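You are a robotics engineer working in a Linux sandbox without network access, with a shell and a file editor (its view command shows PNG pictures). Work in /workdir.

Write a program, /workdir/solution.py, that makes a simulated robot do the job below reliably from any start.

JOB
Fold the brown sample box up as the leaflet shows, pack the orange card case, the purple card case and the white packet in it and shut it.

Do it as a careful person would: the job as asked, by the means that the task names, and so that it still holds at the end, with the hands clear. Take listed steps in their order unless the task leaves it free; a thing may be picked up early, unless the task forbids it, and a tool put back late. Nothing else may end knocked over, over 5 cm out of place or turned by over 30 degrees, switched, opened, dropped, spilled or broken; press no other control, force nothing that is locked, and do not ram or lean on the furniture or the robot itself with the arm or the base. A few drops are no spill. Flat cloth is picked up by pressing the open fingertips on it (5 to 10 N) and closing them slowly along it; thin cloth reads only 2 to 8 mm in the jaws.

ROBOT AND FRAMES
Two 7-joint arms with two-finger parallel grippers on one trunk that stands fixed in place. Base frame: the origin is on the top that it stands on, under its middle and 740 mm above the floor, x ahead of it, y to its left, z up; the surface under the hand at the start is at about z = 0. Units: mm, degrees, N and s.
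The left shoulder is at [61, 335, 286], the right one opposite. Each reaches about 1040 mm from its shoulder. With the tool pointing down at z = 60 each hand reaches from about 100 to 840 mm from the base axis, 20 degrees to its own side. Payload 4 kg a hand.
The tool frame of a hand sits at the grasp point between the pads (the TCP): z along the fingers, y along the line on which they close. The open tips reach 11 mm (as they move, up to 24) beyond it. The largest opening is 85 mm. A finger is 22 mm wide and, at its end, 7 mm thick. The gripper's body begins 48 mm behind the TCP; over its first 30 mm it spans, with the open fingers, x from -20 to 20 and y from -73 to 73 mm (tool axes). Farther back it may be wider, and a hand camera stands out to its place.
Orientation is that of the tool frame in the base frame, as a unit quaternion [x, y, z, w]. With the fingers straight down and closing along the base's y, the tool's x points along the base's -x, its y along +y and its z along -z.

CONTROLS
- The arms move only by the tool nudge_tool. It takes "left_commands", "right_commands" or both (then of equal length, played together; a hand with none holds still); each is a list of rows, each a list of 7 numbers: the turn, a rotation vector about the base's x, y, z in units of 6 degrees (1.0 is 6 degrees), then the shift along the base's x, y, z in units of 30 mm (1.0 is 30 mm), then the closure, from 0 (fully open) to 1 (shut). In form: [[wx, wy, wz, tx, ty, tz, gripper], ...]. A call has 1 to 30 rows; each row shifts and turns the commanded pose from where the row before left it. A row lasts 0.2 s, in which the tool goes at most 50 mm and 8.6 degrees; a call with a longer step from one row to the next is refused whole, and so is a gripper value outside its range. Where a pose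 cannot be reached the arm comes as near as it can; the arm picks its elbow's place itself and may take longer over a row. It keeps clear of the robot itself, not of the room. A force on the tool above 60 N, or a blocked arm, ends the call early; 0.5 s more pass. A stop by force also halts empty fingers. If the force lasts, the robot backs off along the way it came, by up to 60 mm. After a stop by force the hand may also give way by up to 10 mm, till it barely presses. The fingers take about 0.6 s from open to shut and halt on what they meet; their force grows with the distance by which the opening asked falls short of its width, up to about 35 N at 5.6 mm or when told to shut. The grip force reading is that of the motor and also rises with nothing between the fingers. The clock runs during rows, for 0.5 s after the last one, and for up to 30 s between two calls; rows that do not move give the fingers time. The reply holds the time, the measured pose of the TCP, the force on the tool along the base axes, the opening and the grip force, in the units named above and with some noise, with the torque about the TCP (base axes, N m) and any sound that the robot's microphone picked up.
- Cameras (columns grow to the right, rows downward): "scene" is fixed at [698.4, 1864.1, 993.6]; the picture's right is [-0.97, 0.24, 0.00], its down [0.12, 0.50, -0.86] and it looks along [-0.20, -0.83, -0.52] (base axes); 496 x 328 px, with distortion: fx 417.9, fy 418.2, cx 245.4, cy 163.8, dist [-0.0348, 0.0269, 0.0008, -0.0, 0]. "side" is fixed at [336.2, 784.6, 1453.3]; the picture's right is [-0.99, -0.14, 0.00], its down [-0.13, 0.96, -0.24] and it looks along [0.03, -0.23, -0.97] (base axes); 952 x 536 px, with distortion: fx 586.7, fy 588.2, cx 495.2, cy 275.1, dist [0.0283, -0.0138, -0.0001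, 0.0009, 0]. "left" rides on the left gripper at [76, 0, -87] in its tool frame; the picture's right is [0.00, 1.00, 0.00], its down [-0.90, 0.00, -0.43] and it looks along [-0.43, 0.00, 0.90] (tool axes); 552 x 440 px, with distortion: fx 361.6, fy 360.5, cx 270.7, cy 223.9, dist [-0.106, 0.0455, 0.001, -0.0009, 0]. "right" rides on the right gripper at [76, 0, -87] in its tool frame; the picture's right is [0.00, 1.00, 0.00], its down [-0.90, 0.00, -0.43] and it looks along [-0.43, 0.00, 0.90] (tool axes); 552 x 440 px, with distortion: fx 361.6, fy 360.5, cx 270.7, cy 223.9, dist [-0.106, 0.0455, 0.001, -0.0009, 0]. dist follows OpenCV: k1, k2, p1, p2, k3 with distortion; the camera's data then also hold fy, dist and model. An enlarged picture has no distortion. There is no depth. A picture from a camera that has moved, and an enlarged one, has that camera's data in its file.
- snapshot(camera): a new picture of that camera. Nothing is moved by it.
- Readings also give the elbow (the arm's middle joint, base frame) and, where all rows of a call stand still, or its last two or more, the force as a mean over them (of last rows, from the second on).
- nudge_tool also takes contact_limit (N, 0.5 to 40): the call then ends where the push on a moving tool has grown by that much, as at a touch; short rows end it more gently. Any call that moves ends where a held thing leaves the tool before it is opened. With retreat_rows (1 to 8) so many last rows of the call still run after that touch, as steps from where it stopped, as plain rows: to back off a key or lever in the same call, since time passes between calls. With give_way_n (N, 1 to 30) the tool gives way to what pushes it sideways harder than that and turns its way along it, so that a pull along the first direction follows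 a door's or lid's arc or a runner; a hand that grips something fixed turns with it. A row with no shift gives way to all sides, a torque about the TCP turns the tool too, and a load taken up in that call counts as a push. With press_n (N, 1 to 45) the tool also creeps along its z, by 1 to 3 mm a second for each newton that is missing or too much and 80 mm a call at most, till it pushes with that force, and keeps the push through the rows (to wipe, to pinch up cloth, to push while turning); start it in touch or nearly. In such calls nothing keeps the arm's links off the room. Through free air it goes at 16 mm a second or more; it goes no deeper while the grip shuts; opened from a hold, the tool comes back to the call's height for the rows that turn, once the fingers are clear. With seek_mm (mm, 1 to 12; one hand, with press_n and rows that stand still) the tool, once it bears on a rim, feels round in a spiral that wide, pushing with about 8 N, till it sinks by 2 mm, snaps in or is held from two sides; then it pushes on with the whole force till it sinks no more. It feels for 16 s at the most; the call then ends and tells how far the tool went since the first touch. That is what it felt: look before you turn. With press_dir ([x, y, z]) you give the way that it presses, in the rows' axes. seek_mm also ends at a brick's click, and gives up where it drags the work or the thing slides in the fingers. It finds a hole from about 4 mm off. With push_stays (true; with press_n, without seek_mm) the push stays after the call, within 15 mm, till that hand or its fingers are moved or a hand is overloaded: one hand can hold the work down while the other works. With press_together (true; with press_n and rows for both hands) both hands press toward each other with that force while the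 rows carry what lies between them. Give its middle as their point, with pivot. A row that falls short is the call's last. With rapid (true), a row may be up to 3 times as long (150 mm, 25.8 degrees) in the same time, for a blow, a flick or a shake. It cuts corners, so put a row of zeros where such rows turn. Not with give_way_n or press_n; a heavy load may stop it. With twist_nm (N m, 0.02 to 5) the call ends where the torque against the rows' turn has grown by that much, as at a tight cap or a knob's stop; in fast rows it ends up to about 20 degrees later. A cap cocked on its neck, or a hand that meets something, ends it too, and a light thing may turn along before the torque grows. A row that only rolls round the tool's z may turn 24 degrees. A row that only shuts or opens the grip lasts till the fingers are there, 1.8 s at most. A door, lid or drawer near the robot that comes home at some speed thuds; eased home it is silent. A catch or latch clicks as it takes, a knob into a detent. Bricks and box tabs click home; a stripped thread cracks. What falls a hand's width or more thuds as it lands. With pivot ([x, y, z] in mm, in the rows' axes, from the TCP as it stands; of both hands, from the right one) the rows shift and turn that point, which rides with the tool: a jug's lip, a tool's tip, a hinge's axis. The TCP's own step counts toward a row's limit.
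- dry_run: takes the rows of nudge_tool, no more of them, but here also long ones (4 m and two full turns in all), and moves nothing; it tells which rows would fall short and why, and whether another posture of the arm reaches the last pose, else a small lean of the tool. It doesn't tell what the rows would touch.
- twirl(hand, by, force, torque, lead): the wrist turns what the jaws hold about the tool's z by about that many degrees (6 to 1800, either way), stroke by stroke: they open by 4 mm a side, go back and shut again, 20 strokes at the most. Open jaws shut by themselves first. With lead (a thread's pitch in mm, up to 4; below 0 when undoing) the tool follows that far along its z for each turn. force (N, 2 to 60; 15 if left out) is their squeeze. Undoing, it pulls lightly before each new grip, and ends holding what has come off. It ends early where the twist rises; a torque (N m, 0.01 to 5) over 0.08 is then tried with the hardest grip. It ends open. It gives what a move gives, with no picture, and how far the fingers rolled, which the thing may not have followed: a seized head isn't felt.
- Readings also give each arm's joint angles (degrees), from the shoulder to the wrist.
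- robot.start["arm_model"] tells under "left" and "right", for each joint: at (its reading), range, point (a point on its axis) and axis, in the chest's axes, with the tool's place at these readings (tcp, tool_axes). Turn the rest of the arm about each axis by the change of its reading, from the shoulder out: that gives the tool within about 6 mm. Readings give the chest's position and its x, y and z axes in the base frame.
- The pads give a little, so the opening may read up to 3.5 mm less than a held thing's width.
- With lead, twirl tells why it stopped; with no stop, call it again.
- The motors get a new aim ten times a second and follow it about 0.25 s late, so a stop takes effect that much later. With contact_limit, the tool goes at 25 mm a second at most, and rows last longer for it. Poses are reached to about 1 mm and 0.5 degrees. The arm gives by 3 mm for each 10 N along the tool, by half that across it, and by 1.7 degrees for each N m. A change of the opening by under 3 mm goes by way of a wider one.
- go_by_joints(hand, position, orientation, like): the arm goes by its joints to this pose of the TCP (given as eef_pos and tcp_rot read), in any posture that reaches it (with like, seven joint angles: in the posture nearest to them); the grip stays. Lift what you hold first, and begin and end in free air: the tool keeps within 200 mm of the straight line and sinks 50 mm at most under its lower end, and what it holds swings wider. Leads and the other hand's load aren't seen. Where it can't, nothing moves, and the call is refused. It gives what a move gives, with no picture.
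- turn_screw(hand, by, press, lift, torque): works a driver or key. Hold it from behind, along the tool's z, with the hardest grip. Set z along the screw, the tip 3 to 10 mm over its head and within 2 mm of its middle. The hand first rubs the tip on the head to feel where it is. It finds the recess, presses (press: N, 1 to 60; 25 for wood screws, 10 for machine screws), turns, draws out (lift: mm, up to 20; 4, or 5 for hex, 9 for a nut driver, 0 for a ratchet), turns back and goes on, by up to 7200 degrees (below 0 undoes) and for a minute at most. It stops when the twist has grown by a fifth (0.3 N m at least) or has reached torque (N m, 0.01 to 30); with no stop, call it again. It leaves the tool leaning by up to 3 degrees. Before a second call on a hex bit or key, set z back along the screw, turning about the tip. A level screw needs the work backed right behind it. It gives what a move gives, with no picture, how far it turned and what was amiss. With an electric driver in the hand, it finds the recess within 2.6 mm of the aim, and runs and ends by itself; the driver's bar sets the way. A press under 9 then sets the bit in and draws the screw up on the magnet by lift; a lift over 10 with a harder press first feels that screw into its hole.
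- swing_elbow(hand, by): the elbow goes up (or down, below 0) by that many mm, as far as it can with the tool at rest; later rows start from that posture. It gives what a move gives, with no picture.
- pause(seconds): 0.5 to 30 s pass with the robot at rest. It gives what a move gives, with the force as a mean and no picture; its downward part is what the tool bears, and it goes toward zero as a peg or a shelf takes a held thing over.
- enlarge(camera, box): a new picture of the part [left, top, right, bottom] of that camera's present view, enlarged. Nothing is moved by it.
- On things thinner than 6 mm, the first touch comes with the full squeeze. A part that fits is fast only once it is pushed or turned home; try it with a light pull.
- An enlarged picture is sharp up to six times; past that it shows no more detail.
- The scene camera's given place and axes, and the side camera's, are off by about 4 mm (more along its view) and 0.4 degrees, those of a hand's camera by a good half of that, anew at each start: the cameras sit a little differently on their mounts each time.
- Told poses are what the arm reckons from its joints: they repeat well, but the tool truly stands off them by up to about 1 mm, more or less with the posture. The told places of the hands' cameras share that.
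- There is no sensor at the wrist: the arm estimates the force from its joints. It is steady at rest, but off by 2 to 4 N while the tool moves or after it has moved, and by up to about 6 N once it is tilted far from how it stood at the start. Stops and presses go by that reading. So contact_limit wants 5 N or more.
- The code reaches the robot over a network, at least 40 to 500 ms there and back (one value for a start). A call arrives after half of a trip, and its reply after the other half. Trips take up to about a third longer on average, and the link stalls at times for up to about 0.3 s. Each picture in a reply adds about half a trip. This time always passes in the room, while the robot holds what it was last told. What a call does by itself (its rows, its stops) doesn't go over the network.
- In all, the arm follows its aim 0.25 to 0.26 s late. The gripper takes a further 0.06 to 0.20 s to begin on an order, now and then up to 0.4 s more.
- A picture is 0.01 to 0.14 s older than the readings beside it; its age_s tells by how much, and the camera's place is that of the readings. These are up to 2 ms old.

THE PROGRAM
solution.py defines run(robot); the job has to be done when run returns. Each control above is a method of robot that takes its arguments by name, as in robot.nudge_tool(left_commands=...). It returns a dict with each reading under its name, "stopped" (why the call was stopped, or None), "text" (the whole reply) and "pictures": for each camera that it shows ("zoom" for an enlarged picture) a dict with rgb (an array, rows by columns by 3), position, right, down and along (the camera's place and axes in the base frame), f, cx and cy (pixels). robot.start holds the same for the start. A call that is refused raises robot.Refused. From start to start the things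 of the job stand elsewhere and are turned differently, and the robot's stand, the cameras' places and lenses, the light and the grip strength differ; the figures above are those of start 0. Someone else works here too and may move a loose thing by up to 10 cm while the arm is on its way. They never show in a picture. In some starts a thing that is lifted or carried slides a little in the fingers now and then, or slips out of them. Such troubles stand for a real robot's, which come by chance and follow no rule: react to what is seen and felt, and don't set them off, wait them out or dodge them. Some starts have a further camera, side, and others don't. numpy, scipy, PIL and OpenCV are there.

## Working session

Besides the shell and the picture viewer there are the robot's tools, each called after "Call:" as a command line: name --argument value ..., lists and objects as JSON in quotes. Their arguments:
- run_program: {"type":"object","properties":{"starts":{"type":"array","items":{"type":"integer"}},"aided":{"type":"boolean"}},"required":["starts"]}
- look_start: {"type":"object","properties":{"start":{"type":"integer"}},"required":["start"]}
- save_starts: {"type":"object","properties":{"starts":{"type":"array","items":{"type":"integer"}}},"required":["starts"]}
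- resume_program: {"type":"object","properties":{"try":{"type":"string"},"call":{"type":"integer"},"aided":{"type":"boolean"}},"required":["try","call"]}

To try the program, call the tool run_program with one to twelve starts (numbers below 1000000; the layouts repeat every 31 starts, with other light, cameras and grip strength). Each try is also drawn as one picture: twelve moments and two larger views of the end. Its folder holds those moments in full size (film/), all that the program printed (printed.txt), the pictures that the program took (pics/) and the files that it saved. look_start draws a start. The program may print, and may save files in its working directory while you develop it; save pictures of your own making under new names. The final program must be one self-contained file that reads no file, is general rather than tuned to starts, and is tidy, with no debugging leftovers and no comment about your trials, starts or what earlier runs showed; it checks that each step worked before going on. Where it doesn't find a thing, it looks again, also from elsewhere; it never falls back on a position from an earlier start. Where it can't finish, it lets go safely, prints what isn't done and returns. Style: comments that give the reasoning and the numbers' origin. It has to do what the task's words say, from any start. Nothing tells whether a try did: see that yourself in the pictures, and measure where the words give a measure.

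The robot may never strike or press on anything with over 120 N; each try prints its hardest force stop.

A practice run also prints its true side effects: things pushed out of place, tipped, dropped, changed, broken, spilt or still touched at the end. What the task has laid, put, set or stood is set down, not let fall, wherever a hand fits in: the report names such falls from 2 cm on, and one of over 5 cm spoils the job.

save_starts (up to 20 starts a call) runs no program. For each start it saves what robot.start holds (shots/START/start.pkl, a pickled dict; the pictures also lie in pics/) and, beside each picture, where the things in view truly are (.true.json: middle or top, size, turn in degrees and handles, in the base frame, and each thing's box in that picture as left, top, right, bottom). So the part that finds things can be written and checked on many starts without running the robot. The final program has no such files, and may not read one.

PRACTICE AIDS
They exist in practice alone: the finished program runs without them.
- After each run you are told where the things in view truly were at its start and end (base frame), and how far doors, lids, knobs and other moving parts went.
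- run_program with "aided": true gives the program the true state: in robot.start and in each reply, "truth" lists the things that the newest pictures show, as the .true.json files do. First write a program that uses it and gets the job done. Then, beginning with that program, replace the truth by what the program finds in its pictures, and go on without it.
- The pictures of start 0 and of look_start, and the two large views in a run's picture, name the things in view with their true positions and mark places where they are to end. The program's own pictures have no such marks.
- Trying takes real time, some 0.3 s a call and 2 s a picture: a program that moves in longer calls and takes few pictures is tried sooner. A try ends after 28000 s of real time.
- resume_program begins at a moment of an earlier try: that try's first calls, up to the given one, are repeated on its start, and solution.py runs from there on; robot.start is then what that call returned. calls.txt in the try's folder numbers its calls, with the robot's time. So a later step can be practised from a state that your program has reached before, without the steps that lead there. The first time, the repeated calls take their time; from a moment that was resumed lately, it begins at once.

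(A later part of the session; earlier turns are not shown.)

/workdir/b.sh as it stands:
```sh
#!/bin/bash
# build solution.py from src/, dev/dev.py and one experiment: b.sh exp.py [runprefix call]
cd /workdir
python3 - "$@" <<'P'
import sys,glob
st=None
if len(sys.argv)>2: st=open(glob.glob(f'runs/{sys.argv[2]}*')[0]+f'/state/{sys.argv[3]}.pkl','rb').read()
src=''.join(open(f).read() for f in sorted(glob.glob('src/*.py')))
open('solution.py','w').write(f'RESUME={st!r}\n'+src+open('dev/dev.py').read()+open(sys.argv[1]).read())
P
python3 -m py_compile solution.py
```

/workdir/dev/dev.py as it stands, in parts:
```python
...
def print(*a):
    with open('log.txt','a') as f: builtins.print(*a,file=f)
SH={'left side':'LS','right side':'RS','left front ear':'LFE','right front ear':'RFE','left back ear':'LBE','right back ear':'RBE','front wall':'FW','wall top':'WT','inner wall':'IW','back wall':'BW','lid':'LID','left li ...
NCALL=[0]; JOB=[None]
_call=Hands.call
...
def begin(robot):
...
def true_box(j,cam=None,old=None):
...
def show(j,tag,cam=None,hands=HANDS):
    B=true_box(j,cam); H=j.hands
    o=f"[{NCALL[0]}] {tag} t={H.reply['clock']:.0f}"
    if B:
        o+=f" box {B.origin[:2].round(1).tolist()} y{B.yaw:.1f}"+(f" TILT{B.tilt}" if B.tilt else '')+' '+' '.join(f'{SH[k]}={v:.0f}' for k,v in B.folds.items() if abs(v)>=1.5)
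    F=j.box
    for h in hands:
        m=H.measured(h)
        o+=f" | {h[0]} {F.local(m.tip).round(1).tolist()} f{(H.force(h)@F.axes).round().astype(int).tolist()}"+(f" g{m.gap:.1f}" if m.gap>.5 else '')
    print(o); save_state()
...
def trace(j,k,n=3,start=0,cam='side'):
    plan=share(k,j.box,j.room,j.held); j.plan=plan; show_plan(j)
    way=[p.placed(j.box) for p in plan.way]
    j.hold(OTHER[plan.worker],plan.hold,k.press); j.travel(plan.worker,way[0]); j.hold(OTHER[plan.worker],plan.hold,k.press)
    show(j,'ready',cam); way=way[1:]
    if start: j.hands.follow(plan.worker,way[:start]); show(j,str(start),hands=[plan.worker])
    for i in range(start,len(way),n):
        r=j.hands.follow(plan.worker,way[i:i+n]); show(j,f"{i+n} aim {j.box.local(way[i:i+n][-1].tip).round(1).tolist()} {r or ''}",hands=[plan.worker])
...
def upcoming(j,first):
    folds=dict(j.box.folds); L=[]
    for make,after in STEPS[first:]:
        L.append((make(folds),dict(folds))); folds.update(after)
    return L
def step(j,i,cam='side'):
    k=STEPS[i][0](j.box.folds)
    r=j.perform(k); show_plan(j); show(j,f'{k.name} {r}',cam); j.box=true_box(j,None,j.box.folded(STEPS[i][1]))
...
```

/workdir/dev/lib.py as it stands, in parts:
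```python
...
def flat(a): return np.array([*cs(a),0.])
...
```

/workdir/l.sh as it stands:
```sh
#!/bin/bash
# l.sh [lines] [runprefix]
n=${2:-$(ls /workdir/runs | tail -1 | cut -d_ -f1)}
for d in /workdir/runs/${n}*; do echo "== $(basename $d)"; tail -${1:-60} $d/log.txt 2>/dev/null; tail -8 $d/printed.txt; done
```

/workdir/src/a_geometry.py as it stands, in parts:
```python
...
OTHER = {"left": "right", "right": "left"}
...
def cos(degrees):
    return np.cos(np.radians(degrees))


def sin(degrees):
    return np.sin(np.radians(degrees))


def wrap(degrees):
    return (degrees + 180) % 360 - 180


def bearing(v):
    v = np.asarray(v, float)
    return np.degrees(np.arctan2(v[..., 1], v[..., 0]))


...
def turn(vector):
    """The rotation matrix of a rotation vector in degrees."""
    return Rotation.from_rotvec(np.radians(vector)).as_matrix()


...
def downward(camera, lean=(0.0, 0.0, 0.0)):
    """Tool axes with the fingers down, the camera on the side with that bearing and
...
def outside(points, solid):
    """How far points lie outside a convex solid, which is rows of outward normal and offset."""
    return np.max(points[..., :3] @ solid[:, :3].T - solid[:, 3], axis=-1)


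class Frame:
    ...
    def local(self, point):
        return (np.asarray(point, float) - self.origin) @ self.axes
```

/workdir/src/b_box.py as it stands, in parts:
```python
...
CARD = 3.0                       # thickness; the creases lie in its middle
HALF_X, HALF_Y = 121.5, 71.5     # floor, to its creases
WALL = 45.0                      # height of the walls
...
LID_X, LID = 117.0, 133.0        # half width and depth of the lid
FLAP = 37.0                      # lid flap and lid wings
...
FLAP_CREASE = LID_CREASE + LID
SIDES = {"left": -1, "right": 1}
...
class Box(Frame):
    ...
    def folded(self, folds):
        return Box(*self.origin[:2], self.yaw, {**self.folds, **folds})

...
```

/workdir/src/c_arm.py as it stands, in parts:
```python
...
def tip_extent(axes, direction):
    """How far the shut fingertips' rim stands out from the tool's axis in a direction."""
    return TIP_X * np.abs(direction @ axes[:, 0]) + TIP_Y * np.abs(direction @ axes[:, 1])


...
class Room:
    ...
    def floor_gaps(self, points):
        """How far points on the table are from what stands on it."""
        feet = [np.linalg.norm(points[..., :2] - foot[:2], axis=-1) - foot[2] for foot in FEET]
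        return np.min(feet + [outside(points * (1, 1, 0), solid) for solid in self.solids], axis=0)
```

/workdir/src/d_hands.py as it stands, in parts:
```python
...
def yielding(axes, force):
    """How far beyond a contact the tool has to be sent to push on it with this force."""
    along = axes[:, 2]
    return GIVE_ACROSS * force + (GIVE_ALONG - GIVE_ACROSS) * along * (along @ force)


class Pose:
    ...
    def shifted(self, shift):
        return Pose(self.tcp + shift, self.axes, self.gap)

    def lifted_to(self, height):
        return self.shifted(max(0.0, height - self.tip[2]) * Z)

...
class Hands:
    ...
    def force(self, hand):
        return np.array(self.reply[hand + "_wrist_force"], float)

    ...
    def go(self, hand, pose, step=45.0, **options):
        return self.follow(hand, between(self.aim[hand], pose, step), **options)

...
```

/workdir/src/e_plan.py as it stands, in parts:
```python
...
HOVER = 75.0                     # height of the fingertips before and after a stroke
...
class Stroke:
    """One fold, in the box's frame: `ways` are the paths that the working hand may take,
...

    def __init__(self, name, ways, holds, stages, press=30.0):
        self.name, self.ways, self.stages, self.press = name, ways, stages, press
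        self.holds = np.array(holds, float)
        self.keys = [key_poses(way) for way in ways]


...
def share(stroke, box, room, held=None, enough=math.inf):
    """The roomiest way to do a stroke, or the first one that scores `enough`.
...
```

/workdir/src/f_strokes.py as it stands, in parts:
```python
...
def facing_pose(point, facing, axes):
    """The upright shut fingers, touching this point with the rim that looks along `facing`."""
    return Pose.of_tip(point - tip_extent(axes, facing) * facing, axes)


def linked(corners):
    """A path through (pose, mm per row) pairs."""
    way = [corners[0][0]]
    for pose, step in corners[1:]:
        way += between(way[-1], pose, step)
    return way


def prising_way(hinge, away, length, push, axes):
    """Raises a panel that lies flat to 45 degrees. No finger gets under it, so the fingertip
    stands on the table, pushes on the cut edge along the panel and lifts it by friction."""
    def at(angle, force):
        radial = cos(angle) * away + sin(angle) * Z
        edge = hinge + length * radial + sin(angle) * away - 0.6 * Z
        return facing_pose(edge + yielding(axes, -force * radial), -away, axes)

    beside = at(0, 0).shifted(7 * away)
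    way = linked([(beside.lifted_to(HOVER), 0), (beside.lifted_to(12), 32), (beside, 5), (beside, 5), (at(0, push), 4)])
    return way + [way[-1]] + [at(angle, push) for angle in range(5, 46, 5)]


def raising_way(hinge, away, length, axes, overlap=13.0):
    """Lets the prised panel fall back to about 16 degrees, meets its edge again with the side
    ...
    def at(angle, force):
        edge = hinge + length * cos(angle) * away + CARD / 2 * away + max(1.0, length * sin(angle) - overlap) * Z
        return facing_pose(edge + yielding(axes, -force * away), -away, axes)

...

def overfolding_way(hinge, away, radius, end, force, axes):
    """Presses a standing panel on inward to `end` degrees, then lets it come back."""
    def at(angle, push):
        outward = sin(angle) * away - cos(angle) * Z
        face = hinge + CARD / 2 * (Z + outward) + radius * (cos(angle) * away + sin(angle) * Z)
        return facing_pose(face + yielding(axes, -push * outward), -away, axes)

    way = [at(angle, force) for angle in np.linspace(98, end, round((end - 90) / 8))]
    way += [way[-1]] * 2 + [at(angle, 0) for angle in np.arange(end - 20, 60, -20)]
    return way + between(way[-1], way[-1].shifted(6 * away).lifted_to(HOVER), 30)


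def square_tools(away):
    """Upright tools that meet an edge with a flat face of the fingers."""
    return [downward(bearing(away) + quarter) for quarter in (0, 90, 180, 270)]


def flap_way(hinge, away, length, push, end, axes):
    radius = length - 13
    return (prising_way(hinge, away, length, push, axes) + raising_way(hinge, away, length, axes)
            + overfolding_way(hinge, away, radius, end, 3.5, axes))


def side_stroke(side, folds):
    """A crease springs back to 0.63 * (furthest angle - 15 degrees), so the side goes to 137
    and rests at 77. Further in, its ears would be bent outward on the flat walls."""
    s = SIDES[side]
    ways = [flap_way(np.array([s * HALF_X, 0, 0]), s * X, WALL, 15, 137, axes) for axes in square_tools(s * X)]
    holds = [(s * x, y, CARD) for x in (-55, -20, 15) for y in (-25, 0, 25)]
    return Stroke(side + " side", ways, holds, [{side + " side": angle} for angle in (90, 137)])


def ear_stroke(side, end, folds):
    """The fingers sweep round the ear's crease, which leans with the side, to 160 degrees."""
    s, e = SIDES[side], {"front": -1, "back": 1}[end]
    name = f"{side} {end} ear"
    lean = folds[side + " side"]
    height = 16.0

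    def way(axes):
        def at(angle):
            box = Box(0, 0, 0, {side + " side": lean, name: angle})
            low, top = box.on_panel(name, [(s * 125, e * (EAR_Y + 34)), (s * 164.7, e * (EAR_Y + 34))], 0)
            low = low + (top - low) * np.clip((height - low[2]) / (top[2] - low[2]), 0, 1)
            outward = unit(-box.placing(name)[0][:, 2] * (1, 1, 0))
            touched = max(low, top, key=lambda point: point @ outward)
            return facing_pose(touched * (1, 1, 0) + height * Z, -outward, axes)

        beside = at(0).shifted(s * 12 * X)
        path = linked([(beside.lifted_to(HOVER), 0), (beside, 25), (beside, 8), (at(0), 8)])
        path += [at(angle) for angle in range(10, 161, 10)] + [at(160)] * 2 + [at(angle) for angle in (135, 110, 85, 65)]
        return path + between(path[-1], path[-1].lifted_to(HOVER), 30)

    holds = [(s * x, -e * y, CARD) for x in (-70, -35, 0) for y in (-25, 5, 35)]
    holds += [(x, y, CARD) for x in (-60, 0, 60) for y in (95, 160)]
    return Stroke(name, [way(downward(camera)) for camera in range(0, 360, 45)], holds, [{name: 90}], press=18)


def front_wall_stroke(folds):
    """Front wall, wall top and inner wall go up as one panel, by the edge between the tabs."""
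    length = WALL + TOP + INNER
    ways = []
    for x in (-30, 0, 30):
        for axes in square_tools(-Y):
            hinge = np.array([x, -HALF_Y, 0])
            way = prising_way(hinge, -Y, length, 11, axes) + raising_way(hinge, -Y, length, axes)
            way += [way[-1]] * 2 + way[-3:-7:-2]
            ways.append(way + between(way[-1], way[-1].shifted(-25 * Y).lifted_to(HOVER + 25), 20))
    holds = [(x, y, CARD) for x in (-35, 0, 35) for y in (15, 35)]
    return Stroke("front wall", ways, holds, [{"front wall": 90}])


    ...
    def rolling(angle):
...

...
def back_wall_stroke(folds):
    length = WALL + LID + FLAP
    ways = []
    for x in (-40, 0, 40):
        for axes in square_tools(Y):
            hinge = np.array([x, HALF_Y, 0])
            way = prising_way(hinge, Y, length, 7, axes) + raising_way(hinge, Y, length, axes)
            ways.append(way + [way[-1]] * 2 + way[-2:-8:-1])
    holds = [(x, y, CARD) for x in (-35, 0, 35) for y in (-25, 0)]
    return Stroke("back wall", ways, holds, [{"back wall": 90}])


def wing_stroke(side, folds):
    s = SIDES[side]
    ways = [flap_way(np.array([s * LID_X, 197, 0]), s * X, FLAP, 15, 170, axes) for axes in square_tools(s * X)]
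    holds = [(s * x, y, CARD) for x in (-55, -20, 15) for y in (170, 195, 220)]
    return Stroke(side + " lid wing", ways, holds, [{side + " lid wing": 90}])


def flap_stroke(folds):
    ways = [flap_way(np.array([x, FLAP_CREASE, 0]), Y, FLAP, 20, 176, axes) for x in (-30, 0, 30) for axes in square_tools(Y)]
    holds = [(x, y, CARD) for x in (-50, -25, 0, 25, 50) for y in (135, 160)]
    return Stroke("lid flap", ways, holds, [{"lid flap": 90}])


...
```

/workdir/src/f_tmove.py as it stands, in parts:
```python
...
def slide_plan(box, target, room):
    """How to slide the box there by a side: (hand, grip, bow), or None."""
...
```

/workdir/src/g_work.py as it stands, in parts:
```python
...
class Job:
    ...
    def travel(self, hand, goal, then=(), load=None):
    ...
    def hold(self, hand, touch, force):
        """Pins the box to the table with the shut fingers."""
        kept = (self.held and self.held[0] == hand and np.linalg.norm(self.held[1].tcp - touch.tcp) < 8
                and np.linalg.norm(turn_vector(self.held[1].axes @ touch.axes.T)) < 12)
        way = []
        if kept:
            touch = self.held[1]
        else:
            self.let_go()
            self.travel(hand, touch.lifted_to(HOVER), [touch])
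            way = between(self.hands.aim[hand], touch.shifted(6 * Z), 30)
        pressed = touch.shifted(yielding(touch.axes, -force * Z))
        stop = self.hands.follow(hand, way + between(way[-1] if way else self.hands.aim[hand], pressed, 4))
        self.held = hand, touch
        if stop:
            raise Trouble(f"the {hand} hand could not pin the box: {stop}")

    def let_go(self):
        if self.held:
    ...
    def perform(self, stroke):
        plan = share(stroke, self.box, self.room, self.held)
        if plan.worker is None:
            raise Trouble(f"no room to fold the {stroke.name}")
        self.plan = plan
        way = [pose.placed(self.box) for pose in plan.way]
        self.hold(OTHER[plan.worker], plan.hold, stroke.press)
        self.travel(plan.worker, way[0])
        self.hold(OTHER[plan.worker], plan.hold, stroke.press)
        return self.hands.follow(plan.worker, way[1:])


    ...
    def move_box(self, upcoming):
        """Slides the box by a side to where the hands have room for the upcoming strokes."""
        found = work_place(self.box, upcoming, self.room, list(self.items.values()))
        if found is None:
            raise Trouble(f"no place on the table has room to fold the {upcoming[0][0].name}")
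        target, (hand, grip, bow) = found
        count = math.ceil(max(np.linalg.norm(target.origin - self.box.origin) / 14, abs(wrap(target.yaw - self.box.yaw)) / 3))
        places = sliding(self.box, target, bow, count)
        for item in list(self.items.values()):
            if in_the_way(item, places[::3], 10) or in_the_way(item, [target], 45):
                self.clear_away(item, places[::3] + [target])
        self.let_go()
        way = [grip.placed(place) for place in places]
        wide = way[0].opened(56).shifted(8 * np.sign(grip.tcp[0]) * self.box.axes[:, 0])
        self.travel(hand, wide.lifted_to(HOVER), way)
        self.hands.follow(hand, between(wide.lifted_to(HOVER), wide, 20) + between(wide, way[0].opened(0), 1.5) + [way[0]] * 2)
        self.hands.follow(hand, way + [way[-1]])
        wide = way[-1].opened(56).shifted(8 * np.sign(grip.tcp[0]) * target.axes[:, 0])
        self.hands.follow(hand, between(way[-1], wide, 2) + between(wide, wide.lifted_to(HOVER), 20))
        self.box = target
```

```bash
cd /workdir && cat > tools/sub.py <<'E'
def sub(f,a,b,n=1):
    f=f if f.startswith('/') else '/workdir/'+f
    s=open(f).read(); assert a in s,(f,a); open(f,'w').write(s.replace(a,b,n))
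E
python3 - <<'E'
import sys; sys.path.insert(0,'tools')
from sub import sub
sub('src/c_arm.py','outside(points * (1, 1, 0), solid)','outside(points[..., :3] * (1, 1, 0), solid)')
sub('src/g_work.py','''        target, (hand, grip, bow) = found
''','''        self.slide(found[0], *found[1])

    def slide(self, target, hand, grip, bow):
''')
E
cat > dev/e13.py <<'E'
def main(robot):
    j=begin(robot); H=j.hands
    T=j.box.at(430,-90,175); j.slide(T,*slide_plan(j.box,T,j.room)); print('target',j.box.origin,j.box.yaw)
    show(j,'moved','side'); j.box=true_box(j,None,j.box)
    print([int(share(k,j.box.folded(f),j.room).score) for k,f in upcoming(j,1)])
    for i in range(1,5): step(j,i)
E
./b.sh dev/e13.py 023_start26 15
```

```text
(no output)
```

Call:
resume_program --try "023_start26" --call 15 --aided true

```text
start 26: the program ran to its end; ended at 171 s after 54 calls; force stops 0; side effects: samples is still touched; picture: runs/024_start26/film.png
truly, at the start (base frame, mm): brown sample box middle [218.0, 77.0, 2.0], turned 172.0 degrees; orange card case middle [474.0, -4.0, 9.0], turned -36.0 degrees; brown sample box inside top [218.0, 75.0, 3.0], turned 172.0 degrees; purple card case middle [364.0, -264.0, 9.0], turned -152.0 degrees; white packet middle [483.0, -217.0, 10.0], turned -101.0 degrees; brown sample box left front ear middle [374.0, 152.0, 2.0], turned to -0.0 degrees (shut 90.0, open 0.0); brown sample box left side middle [361.0, 56.0, 2.0], turned to 0.0 degrees (shut 90.0, open 0.0); brown sample box left back ear middle [347.0, -36.0, 2.0], turned to 0.0 degrees (shut 90.0, open 0.0); brown sample box front wall middle [231.0, 170.0, 2.0], turned to -0.0 degrees (shut 90.0, open 0.0); brown sample box wall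 top middle [235.0, 196.0, 2.0], turned to -0.0 degrees (shut 90.0, open 0.0); brown sample box inner wall middle [239.0, 221.0, 2.0], turned to -0.0 degrees (shut 90.0, open 0.0); brown sample box left lid wing middle [324.0, -127.0, 2.0], turned to 0.0 degrees (shut 90.0, open 0.0); brown sample box back wall middle [204.0, -16.0, 2.0], turned to -0.0 degrees (shut 90.0, open 0.0); brown sample box lid flap middle [179.0, -188.0, 2.0], turned to 0.0 degrees (shut 90.0, open 0.0); brown sample box lid middle [191.0, -104.0, 2.0], turned to -0.0 degrees (shut 90.0, open 0.0); brown sample box right front ear middle [89.0, 194.0, 2.0], turned to -0.0 degrees (shut 90.0, open 0.0)
truly, at the end (base frame, mm): brown sample box middle [435.0, -93.0, 2.0], turned 175.0 degrees; orange card case middle [704.0, -236.0, 9.0], turned -66.0 degrees; brown sample box inside top [435.0, -95.0, 3.0], turned 175.0 degrees; purple card case middle [354.0, -480.0, 9.0], turned 169.0 degrees; white packet middle [494.0, -515.0, 10.0], turned -139.0 degrees; brown sample box back wall middle [427.0, -187.0, 2.0], turned to 0.1 degrees (shut 90.0, open 0.0); brown sample box left side middle [568.0, -105.0, 21.0], turned to 57.4 degrees (shut 90.0, open 0.0); brown sample box left back ear middle [560.0, -198.0, 20.0], turned to 0.1 degrees (shut 90.0, open 0.0); brown sample box inner wall middle [448.0, 52.0, 3.0], turned to -1.1 degrees (shut 90.0, open 0.0); brown sample box wall top middle [446.0, 27.0, 3.0], turned to -1.5 degrees (shut 90.0, open 0.0); brown sample box left front ear middle [551.0, -29.0, 36.0], turned to 77.9 degrees (shut 90.0, open 0.0); brown sample box front wall middle [444.0, 1.0, 2.0], turned to 2.2 degrees (shut 90.0, open 0.0); brown sample box right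 front ear middle [331.0, -9.0, 36.0], turned to 78.2 degrees (shut 90.0, open 0.0); brown sample box lid middle [419.0, -275.0, 2.0], turned to -0.0 degrees (shut 90.0, open 0.0); brown sample box right side middle [301.0, -81.0, 20.0], turned to 55.9 degrees (shut 90.0, open 0.0); brown sample box right back ear middle [293.0, -174.0, 20.0], turned to 0.1 degrees (shut 90.0, open 0.0)
truly, parts that move: brown sample box left front ear turns from 90 (shut) to 0 (open) degrees: -0 at the start, -0 to 78 on the way, 77.9 at the end; brown sample box left side turns from 90 (shut) to 0 (open) degrees: 0 at the start, 0 to 89.9 on the way, 57.4 at the end; brown sample box left back ear turns from 90 (shut) to 0 (open) degrees: 0 at the start, 0 to 0.1 on the way, 0.1 at the end; brown sample box front wall turns from 90 (shut) to 0 (open) degrees: -0 at the start, -0 to 2.2 on the way, 2.2 at the end; brown sample box wall top turns from 90 (shut) to 0 (open) degrees: -0 at the start, -1.5 to -0 on the way, -1.5 at the end; brown sample box inner wall turns from 90 (shut) to 0 (open) degrees: -0 at the start, -1.1 to -0 on the way, -1.1 at the end; brown sample box left lid wing turns from 90 (shut) to 0 (open) degrees: 0 at the start, 0 to 0.2 on the way, 0.2 at the end; brown sample box back wall turns from 90 (shut) to 0 (open) degrees: -0 at the start, -0.1 to 0.1 on the way, 0.1 at the end
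```

```bash
cd /workdir && ./l.sh
```

```text
== 024_start26
target [430. -90.   0.] 175
[39] moved t=95 box [429.0, -89.0] y174.9 LS=64 | l [-129.3, -0.5, 74.9] f[0, 0, 0] g56.8 | r [-101.4, 417.4, 73.7] f[0, 1, 2] g59.6
[34, 34, 34, 34, 31, 34, 34, 30, 34, 26, 33, 30]
   plan 34 worker left cam 90 hold [-55.0, -25.0, 3.0] roll 0 lean [0.0, 0.0]
[47] right side None t=119 box [436.2, -89.0] y175.4 LS=64 RS=64 | l [142.1, -0.2, 75.3] f[1, 0, -1] | r [-60.7, -27.2, 2.9] f[-2, 1, 22]
   plan 35 worker right cam -135 hold [70.0, 5.0, 3.0] roll 0 lean [0.0, 0.0]
[54] left front ear None t=135 box [434.8, -92.6] y174.6 LS=57 LFE=78 RS=63 | l [69.1, 7.2, 3.2] f[0, -1, 14] | r [-118.1, -95.6, 74.0] f[0, 1, 1]
   plan 35 worker left cam 135 hold [-60.0, 160.0, 3.0] roll 15 lean [0.0, 0.0]
[61] right front ear None t=151 box [434.8, -92.6] y174.6 LS=57 RS=56 RFE=78 | l [118.6, -95.2, 74.6] f[-1, -2, 2] | r [-60.2, 158.7, 2.9] f[3, 3, 20]
   plan 34 worker left cam 180 hold [-35.0, 35.0, 3.0] roll 4 lean [0.0, 0.0]
[69] front wall None t=171 box [435.2, -93.0] y174.8 FW=2 WT=-2 LS=57 LFE=78 RS=56 RFE=78 | l [29.8, -156.5, 99.2] f[2, 0, 2] | r [-36.4, 36.1, 2.8] f[4, 5, 28]
```

```bash
cd /workdir && cat > dev/e14.py <<'E'
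def main(robot):
    j=begin(robot); j.box=true_box(j,'side',j.box)
    trace(j,ear_stroke('left','front',j.box.folds),3,3); j.box=true_box(j,'side',j.box)
    step(j,3)
    trace(j,front_wall_stroke(j.box.folds),2,6)
E
./b.sh dev/e14.py 024_start26 47
```

```text
(no output)
```

Call:
resume_program --try "024_start26" --call 47 --aided true

```text
start 26: the program ran to its end; ended at 188 s after 51 calls; force stops 0; side effects: samples is still touched; picture: runs/025_start26/film.png
truly, at the start (base frame, mm): brown sample box middle [218.0, 77.0, 2.0], turned 172.0 degrees; orange card case middle [474.0, -4.0, 9.0], turned -36.0 degrees; brown sample box inside top [218.0, 75.0, 3.0], turned 172.0 degrees; purple card case middle [364.0, -264.0, 9.0], turned -152.0 degrees; white packet middle [483.0, -217.0, 10.0], turned -101.0 degrees; brown sample box left front ear middle [374.0, 152.0, 2.0], turned to -0.0 degrees (shut 90.0, open 0.0); brown sample box left side middle [361.0, 56.0, 2.0], turned to 0.0 degrees (shut 90.0, open 0.0); brown sample box left back ear middle [347.0, -36.0, 2.0], turned to 0.0 degrees (shut 90.0, open 0.0); brown sample box front wall middle [231.0, 170.0, 2.0], turned to -0.0 degrees (shut 90.0, open 0.0); brown sample box wall top middle [235.0, 196.0, 2.0], turned to -0.0 degrees (shut 90.0, open 0.0); brown sample box inner wall middle [239.0, 221.0, 2.0], turned to -0.0 degrees (shut 90.0, open 0.0); brown sample box left lid wing middle [324.0, -127.0, 2.0], turned to 0.0 degrees (shut 90.0, open 0.0); brown sample box back wall middle [204.0, -16.0, 2.0], turned to -0.0 degrees (shut 90.0, open 0.0); brown sample box lid flap middle [179.0, -188.0, 2.0], turned to 0.0 degrees (shut 90.0, open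 0.0); brown sample box lid middle [191.0, -104.0, 2.0], turned to -0.0 degrees (shut 90.0, open 0.0); brown sample box right front ear middle [89.0, 194.0, 2.0], turned to -0.0 degrees (shut 90.0, open 0.0)
truly, at the end (base frame, mm): brown sample box middle [437.0, -91.0, 2.0], turned 176.0 degrees; orange card case middle [704.0, -236.0, 9.0], turned -66.0 degrees; brown sample box inside top [437.0, -93.0, 3.0], turned 176.0 degrees; purple card case middle [354.0, -480.0, 9.0], turned 169.0 degrees; white packet middle [494.0, -515.0, 10.0], turned -139.0 degrees; brown sample box back wall middle [430.0, -185.0, 2.0], turned to 0.1 degrees (shut 90.0, open 0.0); brown sample box left side middle [571.0, -101.0, 20.0], turned to 56.3 degrees (shut 90.0, open 0.0); brown sample box left back ear middle [564.0, -195.0, 20.0], turned to 0.1 degrees (shut 90.0, open 0.0); brown sample box inner wall middle [449.0, 54.0, 2.0], turned to -0.5 degrees (shut 90.0, open 0.0); brown sample box wall top middle [447.0, 29.0, 2.0], turned to -0.5 degrees (shut 90.0, open 0.0); brown sample box left front ear middle [553.0, -27.0, 36.0], turned to 81.3 degrees (shut 90.0, open 0.0); brown sample box front wall middle [445.0, 3.0, 2.0], turned to 0.5 degrees (shut 90.0, open 0.0); brown sample box right front ear middle [333.0, -9.0, 36.0], turned to 78.9 degrees (shut 90.0, open 0.0); brown sample box lid middle [423.0, -274.0, 2.0], turned to -0.1 degrees (shut 90.0, open 0.0); brown sample box right side middle [304.0, -81.0, 20.0], turned to 56.8 degrees (shut 90.0, open 0.0); brown sample box right back ear middle [297.0, -174.0, 20.0], turned to 0.1 degrees (shut 90.0, open 0.0)
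truly, parts that move: brown sample box left front ear turns from 90 (shut) to 0 (open) degrees: -0 at the start, -0 to 154.6 on the way, 81.3 at the end; brown sample box left side turns from 90 (shut) to 0 (open) degrees: 0 at the start, 0 to 89.9 on the way, 56.3 at the end; brown sample box left back ear turns from 90 (shut) to 0 (open) degrees: 0 at the start, 0 to 0.1 on the way, 0.1 at the end; brown sample box front wall turns from 90 (shut) to 0 (open) degrees: -0 at the start, -0 to 12.5 on the way, 0.5 at the end; brown sample box wall top turns from 90 (shut) to 0 (open) degrees: -0 at the start, -0.6 to 10.4 on the way, -0.5 at the end; brown sample box inner wall turns from 90 (shut) to 0 (open) degrees: -0 at the start, -0.5 to 9.3 on the way, -0.5 at the end; brown sample box left lid wing turns from 90 (shut) to 0 (open) degrees: 0 at the start, 0 to 0.1 on the way, 0.1 at the end; brown sample box back wall turns from 90 (shut) to 0 (open) degrees: -0 at the start, -0 to 0.2 on the way, 0.1 at the end
```

```bash
cd /workdir && ./l.sh 70
```

```text
== 025_start26
   plan 35 worker right cam -135 hold [70.0, 5.0, 3.0] roll 0 lean [0.0, 0.0]
[54] ready t=128 box [436.2, -89.6] y175.5 LS=64 RS=64 | l [68.8, 5.7, 3.1] f[3, -3, 15] | r [-165.9, -102.0, 74.2] f[-1, 1, 1]
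[55] 3 t=129 box [436.2, -89.6] y175.5 LS=64 RS=63 | r [-165.4, -102.6, 14.9] f[-1, 2, 1]
[56] 6 aim [-153.8, -102.0, 16.0]  t=131 box [436.2, -89.6] y175.5 LS=64 RS=63 | r [-154.0, -101.9, 15.2] f[0, 1, 0]
[57] 9 aim [-136.3, -104.7, 16.0]  t=133 box [436.2, -89.6] y175.5 LS=77 LFE=13 RS=63 | r [-136.9, -105.3, 14.0] f[0, 1, 2]
[58] 12 aim [-120.1, -97.3, 16.0]  t=135 box [436.2, -90.0] y175.4 LS=82 LFE=39 RS=63 | r [-119.8, -97.8, 14.7] f[-2, 1, 0]
[59] 15 aim [-109.6, -81.7, 16.0]  t=136 box [436.2, -90.2] y175.4 LS=84 LFE=91 RS=63 | r [-109.8, -83.2, 15.7] f[-2, -1, 1]
[60] 18 aim [-91.5, -60.6, 16.0]  t=137 box [436.0, -90.8] y175.3 LS=68 LFE=123 RS=63 | r [-91.2, -61.4, 15.4] f[0, -1, 2]
[61] 21 aim [-101.0, -43.9, 16.0]  t=138 box [436.0, -90.8] y175.3 LS=59 LFE=149 RS=63 | r [-100.3, -44.5, 15.2] f[2, -1, 1]
[62] 24 aim [-104.6, -40.3, 16.0]  t=140 box [436.0, -90.8] y175.3 LS=56 LFE=155 RS=63 | r [-104.3, -41.1, 15.6] f[1, 0, 0]
[63] 27 aim [-110.8, -84.9, 16.0]  t=141 box [436.0, -91.0] y175.2 LS=56 LFE=92 RS=63 | r [-110.3, -85.1, 14.8] f[-1, 1, 1]
[64] 30 aim [-117.9, -95.3, 75.0]  t=142 box [436.0, -91.0] y175.2 LS=56 LFE=81 RS=63 | r [-117.2, -95.5, 74.4] f[-1, 0, 0]
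   plan 35 worker left cam 135 hold [-70.0, 35.0, 3.0] roll 1 lean [0.0, 0.0]
[72] right front ear None t=158 box [437.0, -90.8] y175.3 LS=56 LFE=81 RS=57 RFE=79 | l [118.8, -95.9, 75.3] f[0, 0, -1] | r [-71.0, 33.4, 3.1] f[3, 3, 19]
   plan 34 worker left cam 180 hold [-35.0, 35.0, 3.0] roll 4 lean [0.0, 0.0]
[78] ready t=166 box [437.0, -90.8] y175.3 LS=56 LFE=81 RS=57 RFE=79 | l [30.3, -179.3, 74.2] f[0, 1, 1] | r [-34.6, 33.9, 2.9] f[5, 4, 27]
[79] 6 t=168 box [437.0, -90.8] y175.3 LS=56 LFE=81 RS=57 RFE=79 | l [29.7, -179.0, 0.5] f[2, -2, 5]
[80] 8 aim [30.0, -171.2, -0.6]  t=169 box [437.0, -90.8] y175.3 LS=56 LFE=81 RS=57 RFE=79 | l [29.8, -173.5, 0.3] f[2, -4, 6]
[81] 10 aim [30.0, -163.7, -0.6]  t=170 box [437.0, -90.8] y175.3 LS=56 LFE=81 RS=57 RFE=79 | l [29.4, -171.4, 0.6] f[1, -13, 7]
[82] 12 aim [30.0, -163.4, 7.2]  t=171 box [437.0, -91.0] y175.2 FW=2 LS=56 LFE=81 RS=57 RFE=79 | l [29.4, -171.1, 5.5] f[1, -11, 1]
[83] 14 aim [30.0, -161.0, 22.7]  t=172 box [437.0, -91.4] y175.4 FW=7 WT=6 IW=5 LS=56 LFE=81 RS=57 RFE=79 | l [29.6, -168.0, 20.7] f[0, -11, 2]
[84] 16 aim [30.0, -156.0, 37.5]  t=173 box [437.0, -91.4] y175.4 FW=12 WT=10 IW=9 LS=56 LFE=81 RS=57 RFE=79 | l [29.7, -162.6, 35.7] f[1, -10, 2]
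[85] 18 aim [30.0, -148.7, 51.0]  t=174 box [437.0, -91.4] y175.5 LS=56 LFE=81 RS=57 RFE=79 | l [30.1, -148.8, 50.1] f[1, 2, 1]
[86] 20 aim [30.0, -139.2, 63.1]  t=175 box [437.2, -91.4] y175.5 LS=56 LFE=81 RS=57 RFE=79 | l [30.5, -139.8, 62.4] f[0, 1, 2]
[87] 22 aim [30.0, -175.5, 42.9]  t=176 box [437.2, -91.4] y175.5 LS=56 LFE=81 RS=57 RFE=79 | l [30.5, -175.3, 42.3] f[-1, 0, 1]
[88] 24 aim [30.0, -175.5, 20.8]  t=177 box [437.2, -91.4] y175.5 LS=56 LFE=81 RS=57 RFE=79 | l [30.0, -176.0, 19.7] f[0, 0, 1]
[89] 26 aim [30.0, -175.5, 9.7]  t=178 box [437.2, -91.4] y175.5 LS=56 LFE=81 RS=57 RFE=79 | l [29.9, -175.9, 9.5] f[1, 0, 3]
[90] 28 aim [30.0, -160.1, 28.2]  t=180 box [437.2, -91.4] y175.5 LS=56 LFE=81 RS=57 RFE=79 | l [29.5, -159.8, 28.4] f[0, -2, 2]
[91] 30 aim [30.0, -148.7, 46.2]  t=181 box [437.2, -91.2] y175.5 LS=56 LFE=81 RS=57 RFE=79 | l [30.4, -148.8, 46.0] f[-1, -1, 2]
[92] 32 aim [30.0, -130.9, 63.0]  t=182 box [437.2, -91.2] y175.5 LS=56 LFE=81 RS=57 RFE=79 | l [29.5, -130.9, 62.9] f[0, -1, 0]
[93] 34 aim [30.0, -106.2, 75.9]  t=183 box [437.2, -91.2] y175.5 LS=56 LFE=81 RS=57 RFE=79 | l [29.6, -107.1, 75.3] f[1, -1, 0]
[94] 36 aim [30.0, -75.6, 81.0]  t=184 box [437.2, -91.2] y175.5 LS=56 LFE=81 RS=57 RFE=79 | l [29.4, -75.9, 80.7] f[1, 0, 0]
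[95] 38 aim [30.0, -75.6, 81.0]  t=185 box [437.4, -91.2] y175.5 LS=56 LFE=81 RS=57 RFE=79 | l [29.6, -76.0, 80.7] f[2, 0, 0]
[96] 40 aim [30.0, -130.9, 63.0]  t=186 box [437.4, -91.0] y175.5 LS=56 LFE=81 RS=57 RFE=79 | l [29.5, -131.3, 62.6] f[1, -2, 1]
[97] 42 aim [30.0, -147.5, 87.7]  t=187 box [437.4, -91.0] y175.5 LS=56 LFE=81 RS=57 RFE=79 | l [30.0, -147.3, 87.5] f[0, -1, 1]
[98] 44 aim [30.0, -155.9, 100.0]  t=188 box [437.4, -91.0] y175.5 LS=56 LFE=81 RS=57 RFE=79 | l [30.1, -156.4, 99.6] f[1, 0, 0]
```

```bash
cd /workdir
python3 - <<'E'
import sys; sys.path.insert(0,'tools')
from sub import sub
s=open('src/f_strokes.py').read()
a=s.index('def prising_way'); b=s.index('def overfolding_way')
s=s[:a]+'''def lifting_way(hinge, away, length, torque, push, axes, handed):
    """Raises a panel that lies flat. No finger gets under it, so one corner of the fingertips
    pushes on the cut edge and lifts it a few mm by friction while the tool rolls. That leaves the
    other corner below the edge; a small twist hands the edge over to that corner's flank, from
    which it cannot slip off. `torque` (N mm) is what the crease takes, `handed` is 1 or -1."""
    width = 2 * tip_extent(axes, np.cross(Z, away))
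    overlap = 4.6
    roll, twist = np.degrees(np.arcsin(overlap / width)), np.degrees(np.arcsin(1.8 / width))
    handover = np.degrees(np.arcsin((4.2 + 0.045 * length) / length))

    def at(angle, force, rolled, twisted, below):
        radial, square = cos(angle) * away + sin(angle) * Z, cos(angle) * Z - sin(angle) * away
        tool = turn(handed * rolled * roll * away) @ turn(-handed * twisted * twist * Z) @ axes
        corner = hinge + length * radial + CARD / 2 * (Z - square) + (tip_extent(tool, Z) - below) * Z
        bending = torque / length * np.interp(angle, (0, 15, 22, 45), (0, 1, 1, 0.65))
        return facing_pose(corner + yielding(tool, bending * square - force * radial), -away, tool)

    beside = at(0, 0, 0, 1, 0.6).shifted(7 * away)
    way = linked([(beside.lifted_to(HOVER), 0), (beside.lifted_to(12), 32), (beside, 5), (beside, 5), (at(0, push, 0, 1, 0.6), 4)])
    way += [way[-1]] + [at(handover * t, push, t, 1, overlap * t) for t in (0.25, 0.5, 0.75, 1)]
    way += [at(handover, push, 1, twisted, overlap) for twisted in (1, 0.3, -0.3, -1)]
    for angle in np.linspace(handover, 90, 13 + int(length / 20))[1:]:
        fading = np.interp(angle, (25, 65), (1, 0))
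        way.append(at(angle, push * np.interp(angle, (18, 60), (1, 0)), fading, -fading, np.interp(angle, (42, 75), (overlap, 13))))
    return way


'''+s[b:]
a=s.index('def square_tools'); b=s.index('def ear_stroke')
s=s[:a]+'''def square_tools(away):
    """Upright tools that meet an edge with a flat face of the fingers, for either way of rolling."""
    return [(downward(bearing(away) + quarter), handed) for quarter in (0, 90, 180, 270) for handed in (1, -1)]


def flap_ways(hinge, away, length, torque, push, end):
    return [lifting_way(hinge, away, length, torque, push, axes, handed)
            + overfolding_way(hinge, away, length - 13, end, 0.75 * torque / (length - 13), axes)
            for axes, handed in square_tools(away)]


def side_stroke(side, folds):
    """A crease springs back to 0.63 * (furthest angle - 15 degrees), so the side goes to 142
    and rests at 77. Further in, its ears would be bent outward on the flat walls."""
    s = SIDES[side]
    ways = flap_ways(np.array([s * HALF_X, 0, 0]), s * X, WALL, 220, 12, 142)
    holds = [(s * x, y, CARD) for x in (-55, -20, 15) for y in (-25, 0, 25)]
    return Stroke(side + " side", ways, holds, [{side + " side": angle} for angle in (90, 137)])


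'''+s[b:]
open('src/f_strokes.py','w').write(s)
f='src/f_strokes.py'
sub(f,'''        for axes in square_tools(-Y):
            hinge = np.array([x, -HALF_Y, 0])
            way = prising_way(hinge, -Y, length, 11, axes) + raising_way(hinge, -Y, length, axes)
''','''        for axes, handed in square_tools(-Y):
            way = lifting_way(np.array([x, -HALF_Y, 0]), -Y, length, 400, 13, axes, handed)
''')
sub(f,'''        for axes in square_tools(Y):
            hinge = np.array([x, HALF_Y, 0])
            way = prising_way(hinge, Y, length, 7, axes) + raising_way(hinge, Y, length, axes)
''','''        for axes, handed in square_tools(Y):
            way = lifting_way(np.array([x, HALF_Y, 0]), Y, length, 400, 9, axes, handed)
''')
sub(f,'[flap_way(np.array([s * LID_X, 197, 0]), s * X, FLAP, 15, 170, axes) for axes in square_tools(s * X)]','flap_ways(np.array([s * LID_X, 197, 0]), s * X, FLAP, 200, 13, 170)')
sub(f,'[flap_way(np.array([x, FLAP_CREASE, 0]), Y, FLAP, 20, 176, axes) for x in (-30, 0, 30) for axes in square_tools(Y)]','[way for x in (-30, 0, 30) for way in flap_ways(np.array([x, FLAP_CREASE, 0]), Y, FLAP, 380, 20, 176)]')
sub(f,'''    for axes in square_tools(Y):
        way = raising_way(np.array([0, HALF_Y, 0]), Y, WALL + LID, axes)
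''','''    for axes, handed in square_tools(Y)[::2]:
        way = lifting_way(np.array([0, HALF_Y, 0]), Y, WALL + LID, 300, 5, axes, handed)[15:]
''')
sub('src/e_plan.py','stages, press=30.0','stages, press=36.0')
sub('src/g_work.py','''        self.held = hand, touch
        if stop:''','''        self.held = hand, touch
        missing = force - self.hands.force(hand)[2]
        if not stop and abs(missing) > 3:
            stop = self.hands.go(hand, self.hands.aim[hand].shifted(yielding(touch.axes, -np.clip(missing, -10, 14) * Z)), 4)
        if stop:''')
sub('src/g_work.py','''        self.hold(OTHER[plan.worker], plan.hold, stroke.press)
        return''','''        if not self.held:
            self.hold(OTHER[plan.worker], plan.hold, stroke.press)
        return''')
sub('dev/dev.py',"j.travel(plan.worker,way[0]); j.hold(OTHER[plan.worker],plan.hold,k.press)","j.travel(plan.worker,way[0])\n    if not j.held: j.hold(OTHER[plan.worker],plan.hold,k.press)")
# shorter logs: only changed folds
sub('dev/dev.py',"for k,v in B.folds.items() if abs(v)>=1.5)","for k,v in B.folds.items() if (abs(v)>=1.5 if cam else abs(v-LAST.get(k,0))>=.7))\n        LAST.update(B.folds)")
sub('dev/dev.py',"NCALL=[0];","LAST={}; NCALL=[0];")
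sub('dev/dev.py',"""        o+=f" box {B.origin[:2].round(1).tolist()} y{B.yaw:.1f}\"""","""        o+=(f" box {B.origin[:2].round(1).tolist()} y{B.yaw:.1f}" if cam else f" d{j.box.local(B.origin)[:2].round(1).tolist()} {wrap(B.yaw-j.box.yaw):.1f}")""")
sub('dev/dev.py',"""o=f"[{NCALL[0]}] {tag} t={H.reply['clock']:.0f}\"""","""o=f"[{NCALL[0]}] {tag}"+(f" t={H.reply['clock']:.0f}" if cam else '')""")
E
cat > dev/e14.py <<'E'
def main(robot):
    j=begin(robot); j.box=true_box(j,'side',j.box)
    trace(j,side_stroke('right',j.box.folds),3,7); j.box=true_box(j,'side',j.box)
    step(j,2); step(j,3)
    trace(j,front_wall_stroke(j.box.folds),3,7)
E
./b.sh dev/e14.py 024_start26 39
```

```text
(no output)
```

Call:
resume_program --try "024_start26" --call 39 --aided true

```text
start 26: the program ran to its end; ended at 186 s after 55 calls; force stops 0; side effects: samples is still touched; picture: runs/026_start26/film.png
truly, at the start (base frame, mm): brown sample box middle [218.0, 77.0, 2.0], turned 172.0 degrees; orange card case middle [474.0, -4.0, 9.0], turned -36.0 degrees; brown sample box inside top [218.0, 75.0, 3.0], turned 172.0 degrees; purple card case middle [364.0, -264.0, 9.0], turned -152.0 degrees; white packet middle [483.0, -217.0, 10.0], turned -101.0 degrees; brown sample box left front ear middle [374.0, 152.0, 2.0], turned to -0.0 degrees (shut 90.0, open 0.0); brown sample box left side middle [361.0, 56.0, 2.0], turned to 0.0 degrees (shut 90.0, open 0.0); brown sample box left back ear middle [347.0, -36.0, 2.0], turned to 0.0 degrees (shut 90.0, open 0.0); brown sample box front wall middle [231.0, 170.0, 2.0], turned to -0.0 degrees (shut 90.0, open 0.0); brown sample box wall top middle [235.0, 196.0, 2.0], turned to -0.0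 degrees (shut 90.0, open 0.0); brown sample box inner wall middle [239.0, 221.0, 2.0], turned to -0.0 degrees (shut 90.0, open 0.0); brown sample box left lid wing middle [324.0, -127.0, 2.0], turned to 0.0 degrees (shut 90.0, open 0.0); brown sample box back wall middle [204.0, -16.0, 2.0], turned to -0.0 degrees (shut 90.0, open 0.0); brown sample box lid flap middle [179.0, -188.0, 2.0], turned to 0.0 degrees (shut 90.0, open 0.0); brown sample box lid middle [191.0, -104.0, 2.0], turned to -0.0 degrees (shut 90.0, open 0.0); brown sample box right front ear middle [89.0, 194.0, 2.0], turned to -0.0 degrees (shut 90.0, open 0.0)
truly, at the end (base frame, mm): brown sample box middle [433.0, -90.0, 2.0], turned 175.0 degrees; orange card case middle [704.0, -236.0, 9.0], turned -66.0 degrees; brown sample box inside top [433.0, -92.0, 3.0], turned 175.0 degrees; purple card case middle [354.0, -480.0, 9.0], turned 169.0 degrees; white packet middle [494.0, -515.0, 10.0], turned -139.0 degrees; brown sample box back wall middle [424.0, -184.0, 2.0], turned to 0.2 degrees (shut 90.0, open 0.0); brown sample box left side middle [566.0, -103.0, 20.0], turned to 56.7 degrees (shut 90.0, open 0.0); brown sample box left back ear middle [557.0, -196.0, 20.0], turned to 0.1 degrees (shut 90.0, open 0.0); brown sample box inner wall middle [446.0, 54.0, 2.0], turned to -0.6 degrees (shut 90.0, open 0.0); brown sample box wall top middle [444.0, 29.0, 2.0], turned to -0.5 degrees (shut 90.0, open 0.0); brown sample box front wall middle [441.0, 3.0, 2.0], turned to 0.9 degrees (shut 90.0, open 0.0); brown sample box left front ear middle [550.0, -27.0, 36.0], turned to 77.3 degrees (shut 90.0, open 0.0); brown sample box lid middle [416.0, -273.0, 2.0], turned to -0.1 degrees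 (shut 90.0, open 0.0); brown sample box left lid wing middle [549.0, -288.0, 2.0], turned to 0.1 degrees (shut 90.0, open 0.0); brown sample box right side middle [289.0, -77.0, 2.0], turned to 0.1 degrees (shut 90.0, open 0.0); brown sample box right back ear middle [281.0, -170.0, 2.0], turned to 0.2 degrees (shut 90.0, open 0.0)
truly, parts that move: brown sample box left front ear turns from 90 (shut) to 0 (open) degrees: -0 at the start, -0 to 77.4 on the way, 77.3 at the end; brown sample box left side turns from 90 (shut) to 0 (open) degrees: 0 at the start, 0 to 89.9 on the way, 56.7 at the end; brown sample box left back ear turns from 90 (shut) to 0 (open) degrees: 0 at the start, 0 to 0.1 on the way, 0.1 at the end; brown sample box front wall turns from 90 (shut) to 0 (open) degrees: -0 at the start, -0 to 14.9 on the way, 0.9 at the end; brown sample box wall top turns from 90 (shut) to 0 (open) degrees: -0 at the start, -0.5 to 12.9 on the way, -0.5 at the end; brown sample box inner wall turns from 90 (shut) to 0 (open) degrees: -0 at the start, -0.6 to 11.7 on the way, -0.6 at the end; brown sample box left lid wing turns from 90 (shut) to 0 (open) degrees: 0 at the start, 0 to 0.1 on the way, 0.1 at the end; brown sample box back wall turns from 90 (shut) to 0 (open) degrees: -0 at the start, -0.1 to 0.2 on the way, 0.2 at the end
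```

```bash
cd /workdir && ./l.sh 70
```

```text
== 026_start26
   plan 34 worker left cam 95 hold [-55.0, -25.0, 3.0] roll 0 lean [0.0, 0.0]
[46] ready t=106 box [429.2, -88.6] y175.0 LS=64 | l [181.4, 0.1, 74.9] f[-1, 0, 1] | r [-54.5, -26.4, 2.7] f[7, 7, 32]
[47] 7 d[-0.2, -0.4] 0.1  | l [177.0, -0.7, 0.5] f[3, -1, 4]
[48] 10 aim [164.8, 0.0, -0.6]  d[-2.0, -0.6] 0.2  | l [170.2, -0.5, 0.7] f[10, -2, 7]
[49] 13 aim [164.7, -0.0, 2.2]  d[-2.9, -0.9] 0.2  | l [169.7, -0.8, 1.6] f[9, -2, 4]
[50] 16 aim [164.4, -0.1, 4.4]  d[-2.9, -1.1] 0.4  | l [169.4, -1.3, 2.9] f[8, -2, 1]
[51] 19 aim [164.4, -0.1, 4.4]  d[-2.9, -1.1] 0.4  | l [168.1, -2.0, 2.9] f[6, -3, 1]
[52] 22 aim [161.9, 0.0, 17.3]  d[-2.9, -1.1] 0.4 RS=14 | l [166.2, -1.8, 14.8] f[7, 0, -1]
[53] 25 aim [157.9, 0.0, 27.3]  d[-2.9, -1.1] 0.4 RS=0 | l [158.4, 0.7, 27.0] f[1, 0, 0]
[54] 28 aim [149.2, -0.0, 31.5]  d[-2.9, -1.1] 0.4  | l [148.9, 0.2, 31.9] f[1, -2, 0]
[55] 31 aim [136.1, 0.0, 32.5]  d[-2.9, -1.1] 0.4  | l [136.2, -0.2, 32.6] f[1, -1, 0]
[56] 34 aim [121.1, 0.0, 33.1]  d[-2.9, -1.1] 0.4  | l [120.6, -0.1, 33.3] f[0, 1, 2]
[57] 37 aim [107.8, 0.0, 27.7]  d[-2.9, -1.1] 0.4  | l [107.9, -0.0, 27.2] f[1, -1, 1]
[58] 40 aim [101.2, -0.0, 20.9]  d[-2.9, -1.1] 0.4  | l [101.1, -0.4, 20.7] f[1, -1, 2]
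[59] 43 aim [122.6, 0.0, 33.1]  d[-2.9, -1.1] 0.4  | l [123.0, -0.1, 33.0] f[0, -1, 1]
[60] 46 aim [147.1, 0.0, 52.0]  d[-2.9, -1.3] 0.3  | l [147.7, -0.1, 52.5] f[0, -1, 0]
[61] 49 aim [150.1, -0.0, 75.0]  d[-2.9, -1.3] 0.3  | l [149.6, -0.2, 75.2] f[0, 0, 0]
   plan 35 worker right cam -135 hold [70.0, 35.0, 3.0] roll 3 lean [0.0, 0.0]
[69] left front ear None t=144 box [432.0, -90.4] y174.5 LS=57 LFE=77 | l [69.2, 35.5, 3.2] f[2, -5, 17] | r [-118.1, -95.6, 74.4] f[-1, 0, 0]
   plan 35 worker left cam 135 hold [-60.0, 160.0, 3.0] roll 15 lean [0.0, 0.0]
[75] right front ear None t=159 box [432.0, -90.4] y174.5 LS=57 | l [164.7, -96.2, 74.7] f[-1, 0, 1] | r [-59.7, 159.6, 3.0] f[4, 2, 18]
   plan 35 worker left cam 175 hold [-35.0, 35.0, 3.0] roll 4 lean [0.0, 0.0]
[81] ready t=168 box [432.2, -90.4] y174.6 LS=57 LFE=77 | l [-29.8, -178.4, 75.6] f[1, -1, 0] | r [-35.3, 34.0, 2.9] f[7, 4, 34]
[82] 7 d[-0.2, -0.2] 0.3  | l [-30.2, -176.1, 0.6] f[0, -4, 4]
[83] 10 aim [-30.0, -166.4, -0.6]  d[-0.2, -0.2] 0.3  | l [-30.3, -172.0, 0.5] f[2, -10, 4]
[84] 13 aim [-30.0, -163.1, 1.6]  d[-0.2, -0.0] 0.1  | l [-30.5, -171.5, 1.2] f[1, -13, 3]
[85] 16 aim [-30.0, -162.8, 6.3]  d[-0.2, -0.0] 0.1 WT=1 IW=1 | l [-30.1, -171.5, 4.3] f[1, -10, 0]
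[86] 19 aim [-30.0, -162.1, 6.3]  d[-0.2, 0.2] 0.1  | l [-29.7, -170.6, 4.5] f[1, -11, 3]
[87] 22 aim [-30.0, -159.4, 23.6]  d[-0.6, 0.1] 0.1 FW=6 WT=7 IW=6 | l [-29.3, -167.2, 22.3] f[0, -13, 4]
[88] 25 aim [-30.1, -152.4, 46.4]  d[-0.8, 0.1] 0.1 FW=15 WT=13 IW=12 | l [-30.1, -157.2, 45.9] f[1, -9, 3]
[89] 28 aim [-30.0, -139.3, 64.5]  d[-0.8, 0.1] 0.1 FW=1 WT=-0 IW=-1 | l [-30.8, -139.5, 65.1] f[0, 0, 1]
[90] 31 aim [-30.0, -119.3, 75.4]  d[-0.8, 0.1] 0.1  | l [-30.6, -119.0, 76.0] f[-2, 0, 3]
[91] 34 aim [-30.0, -94.6, 80.8]  d[-0.8, 0.1] 0.1  | l [-30.4, -94.1, 80.8] f[1, -1, 0]
[92] 37 aim [-30.0, -77.3, 82.5]  d[-0.8, 0.1] 0.1  | l [-31.1, -76.8, 82.5] f[2, 0, 0]
[93] 40 aim [-30.0, -111.3, 77.5]  d[-0.8, -0.1] 0.1  | l [-30.4, -111.2, 77.5] f[1, 1, 1]
[94] 43 aim [-30.0, -136.3, 100.0]  d[-0.8, -0.1] 0.1  | l [-30.8, -135.5, 99.6] f[1, -1, 0]
```

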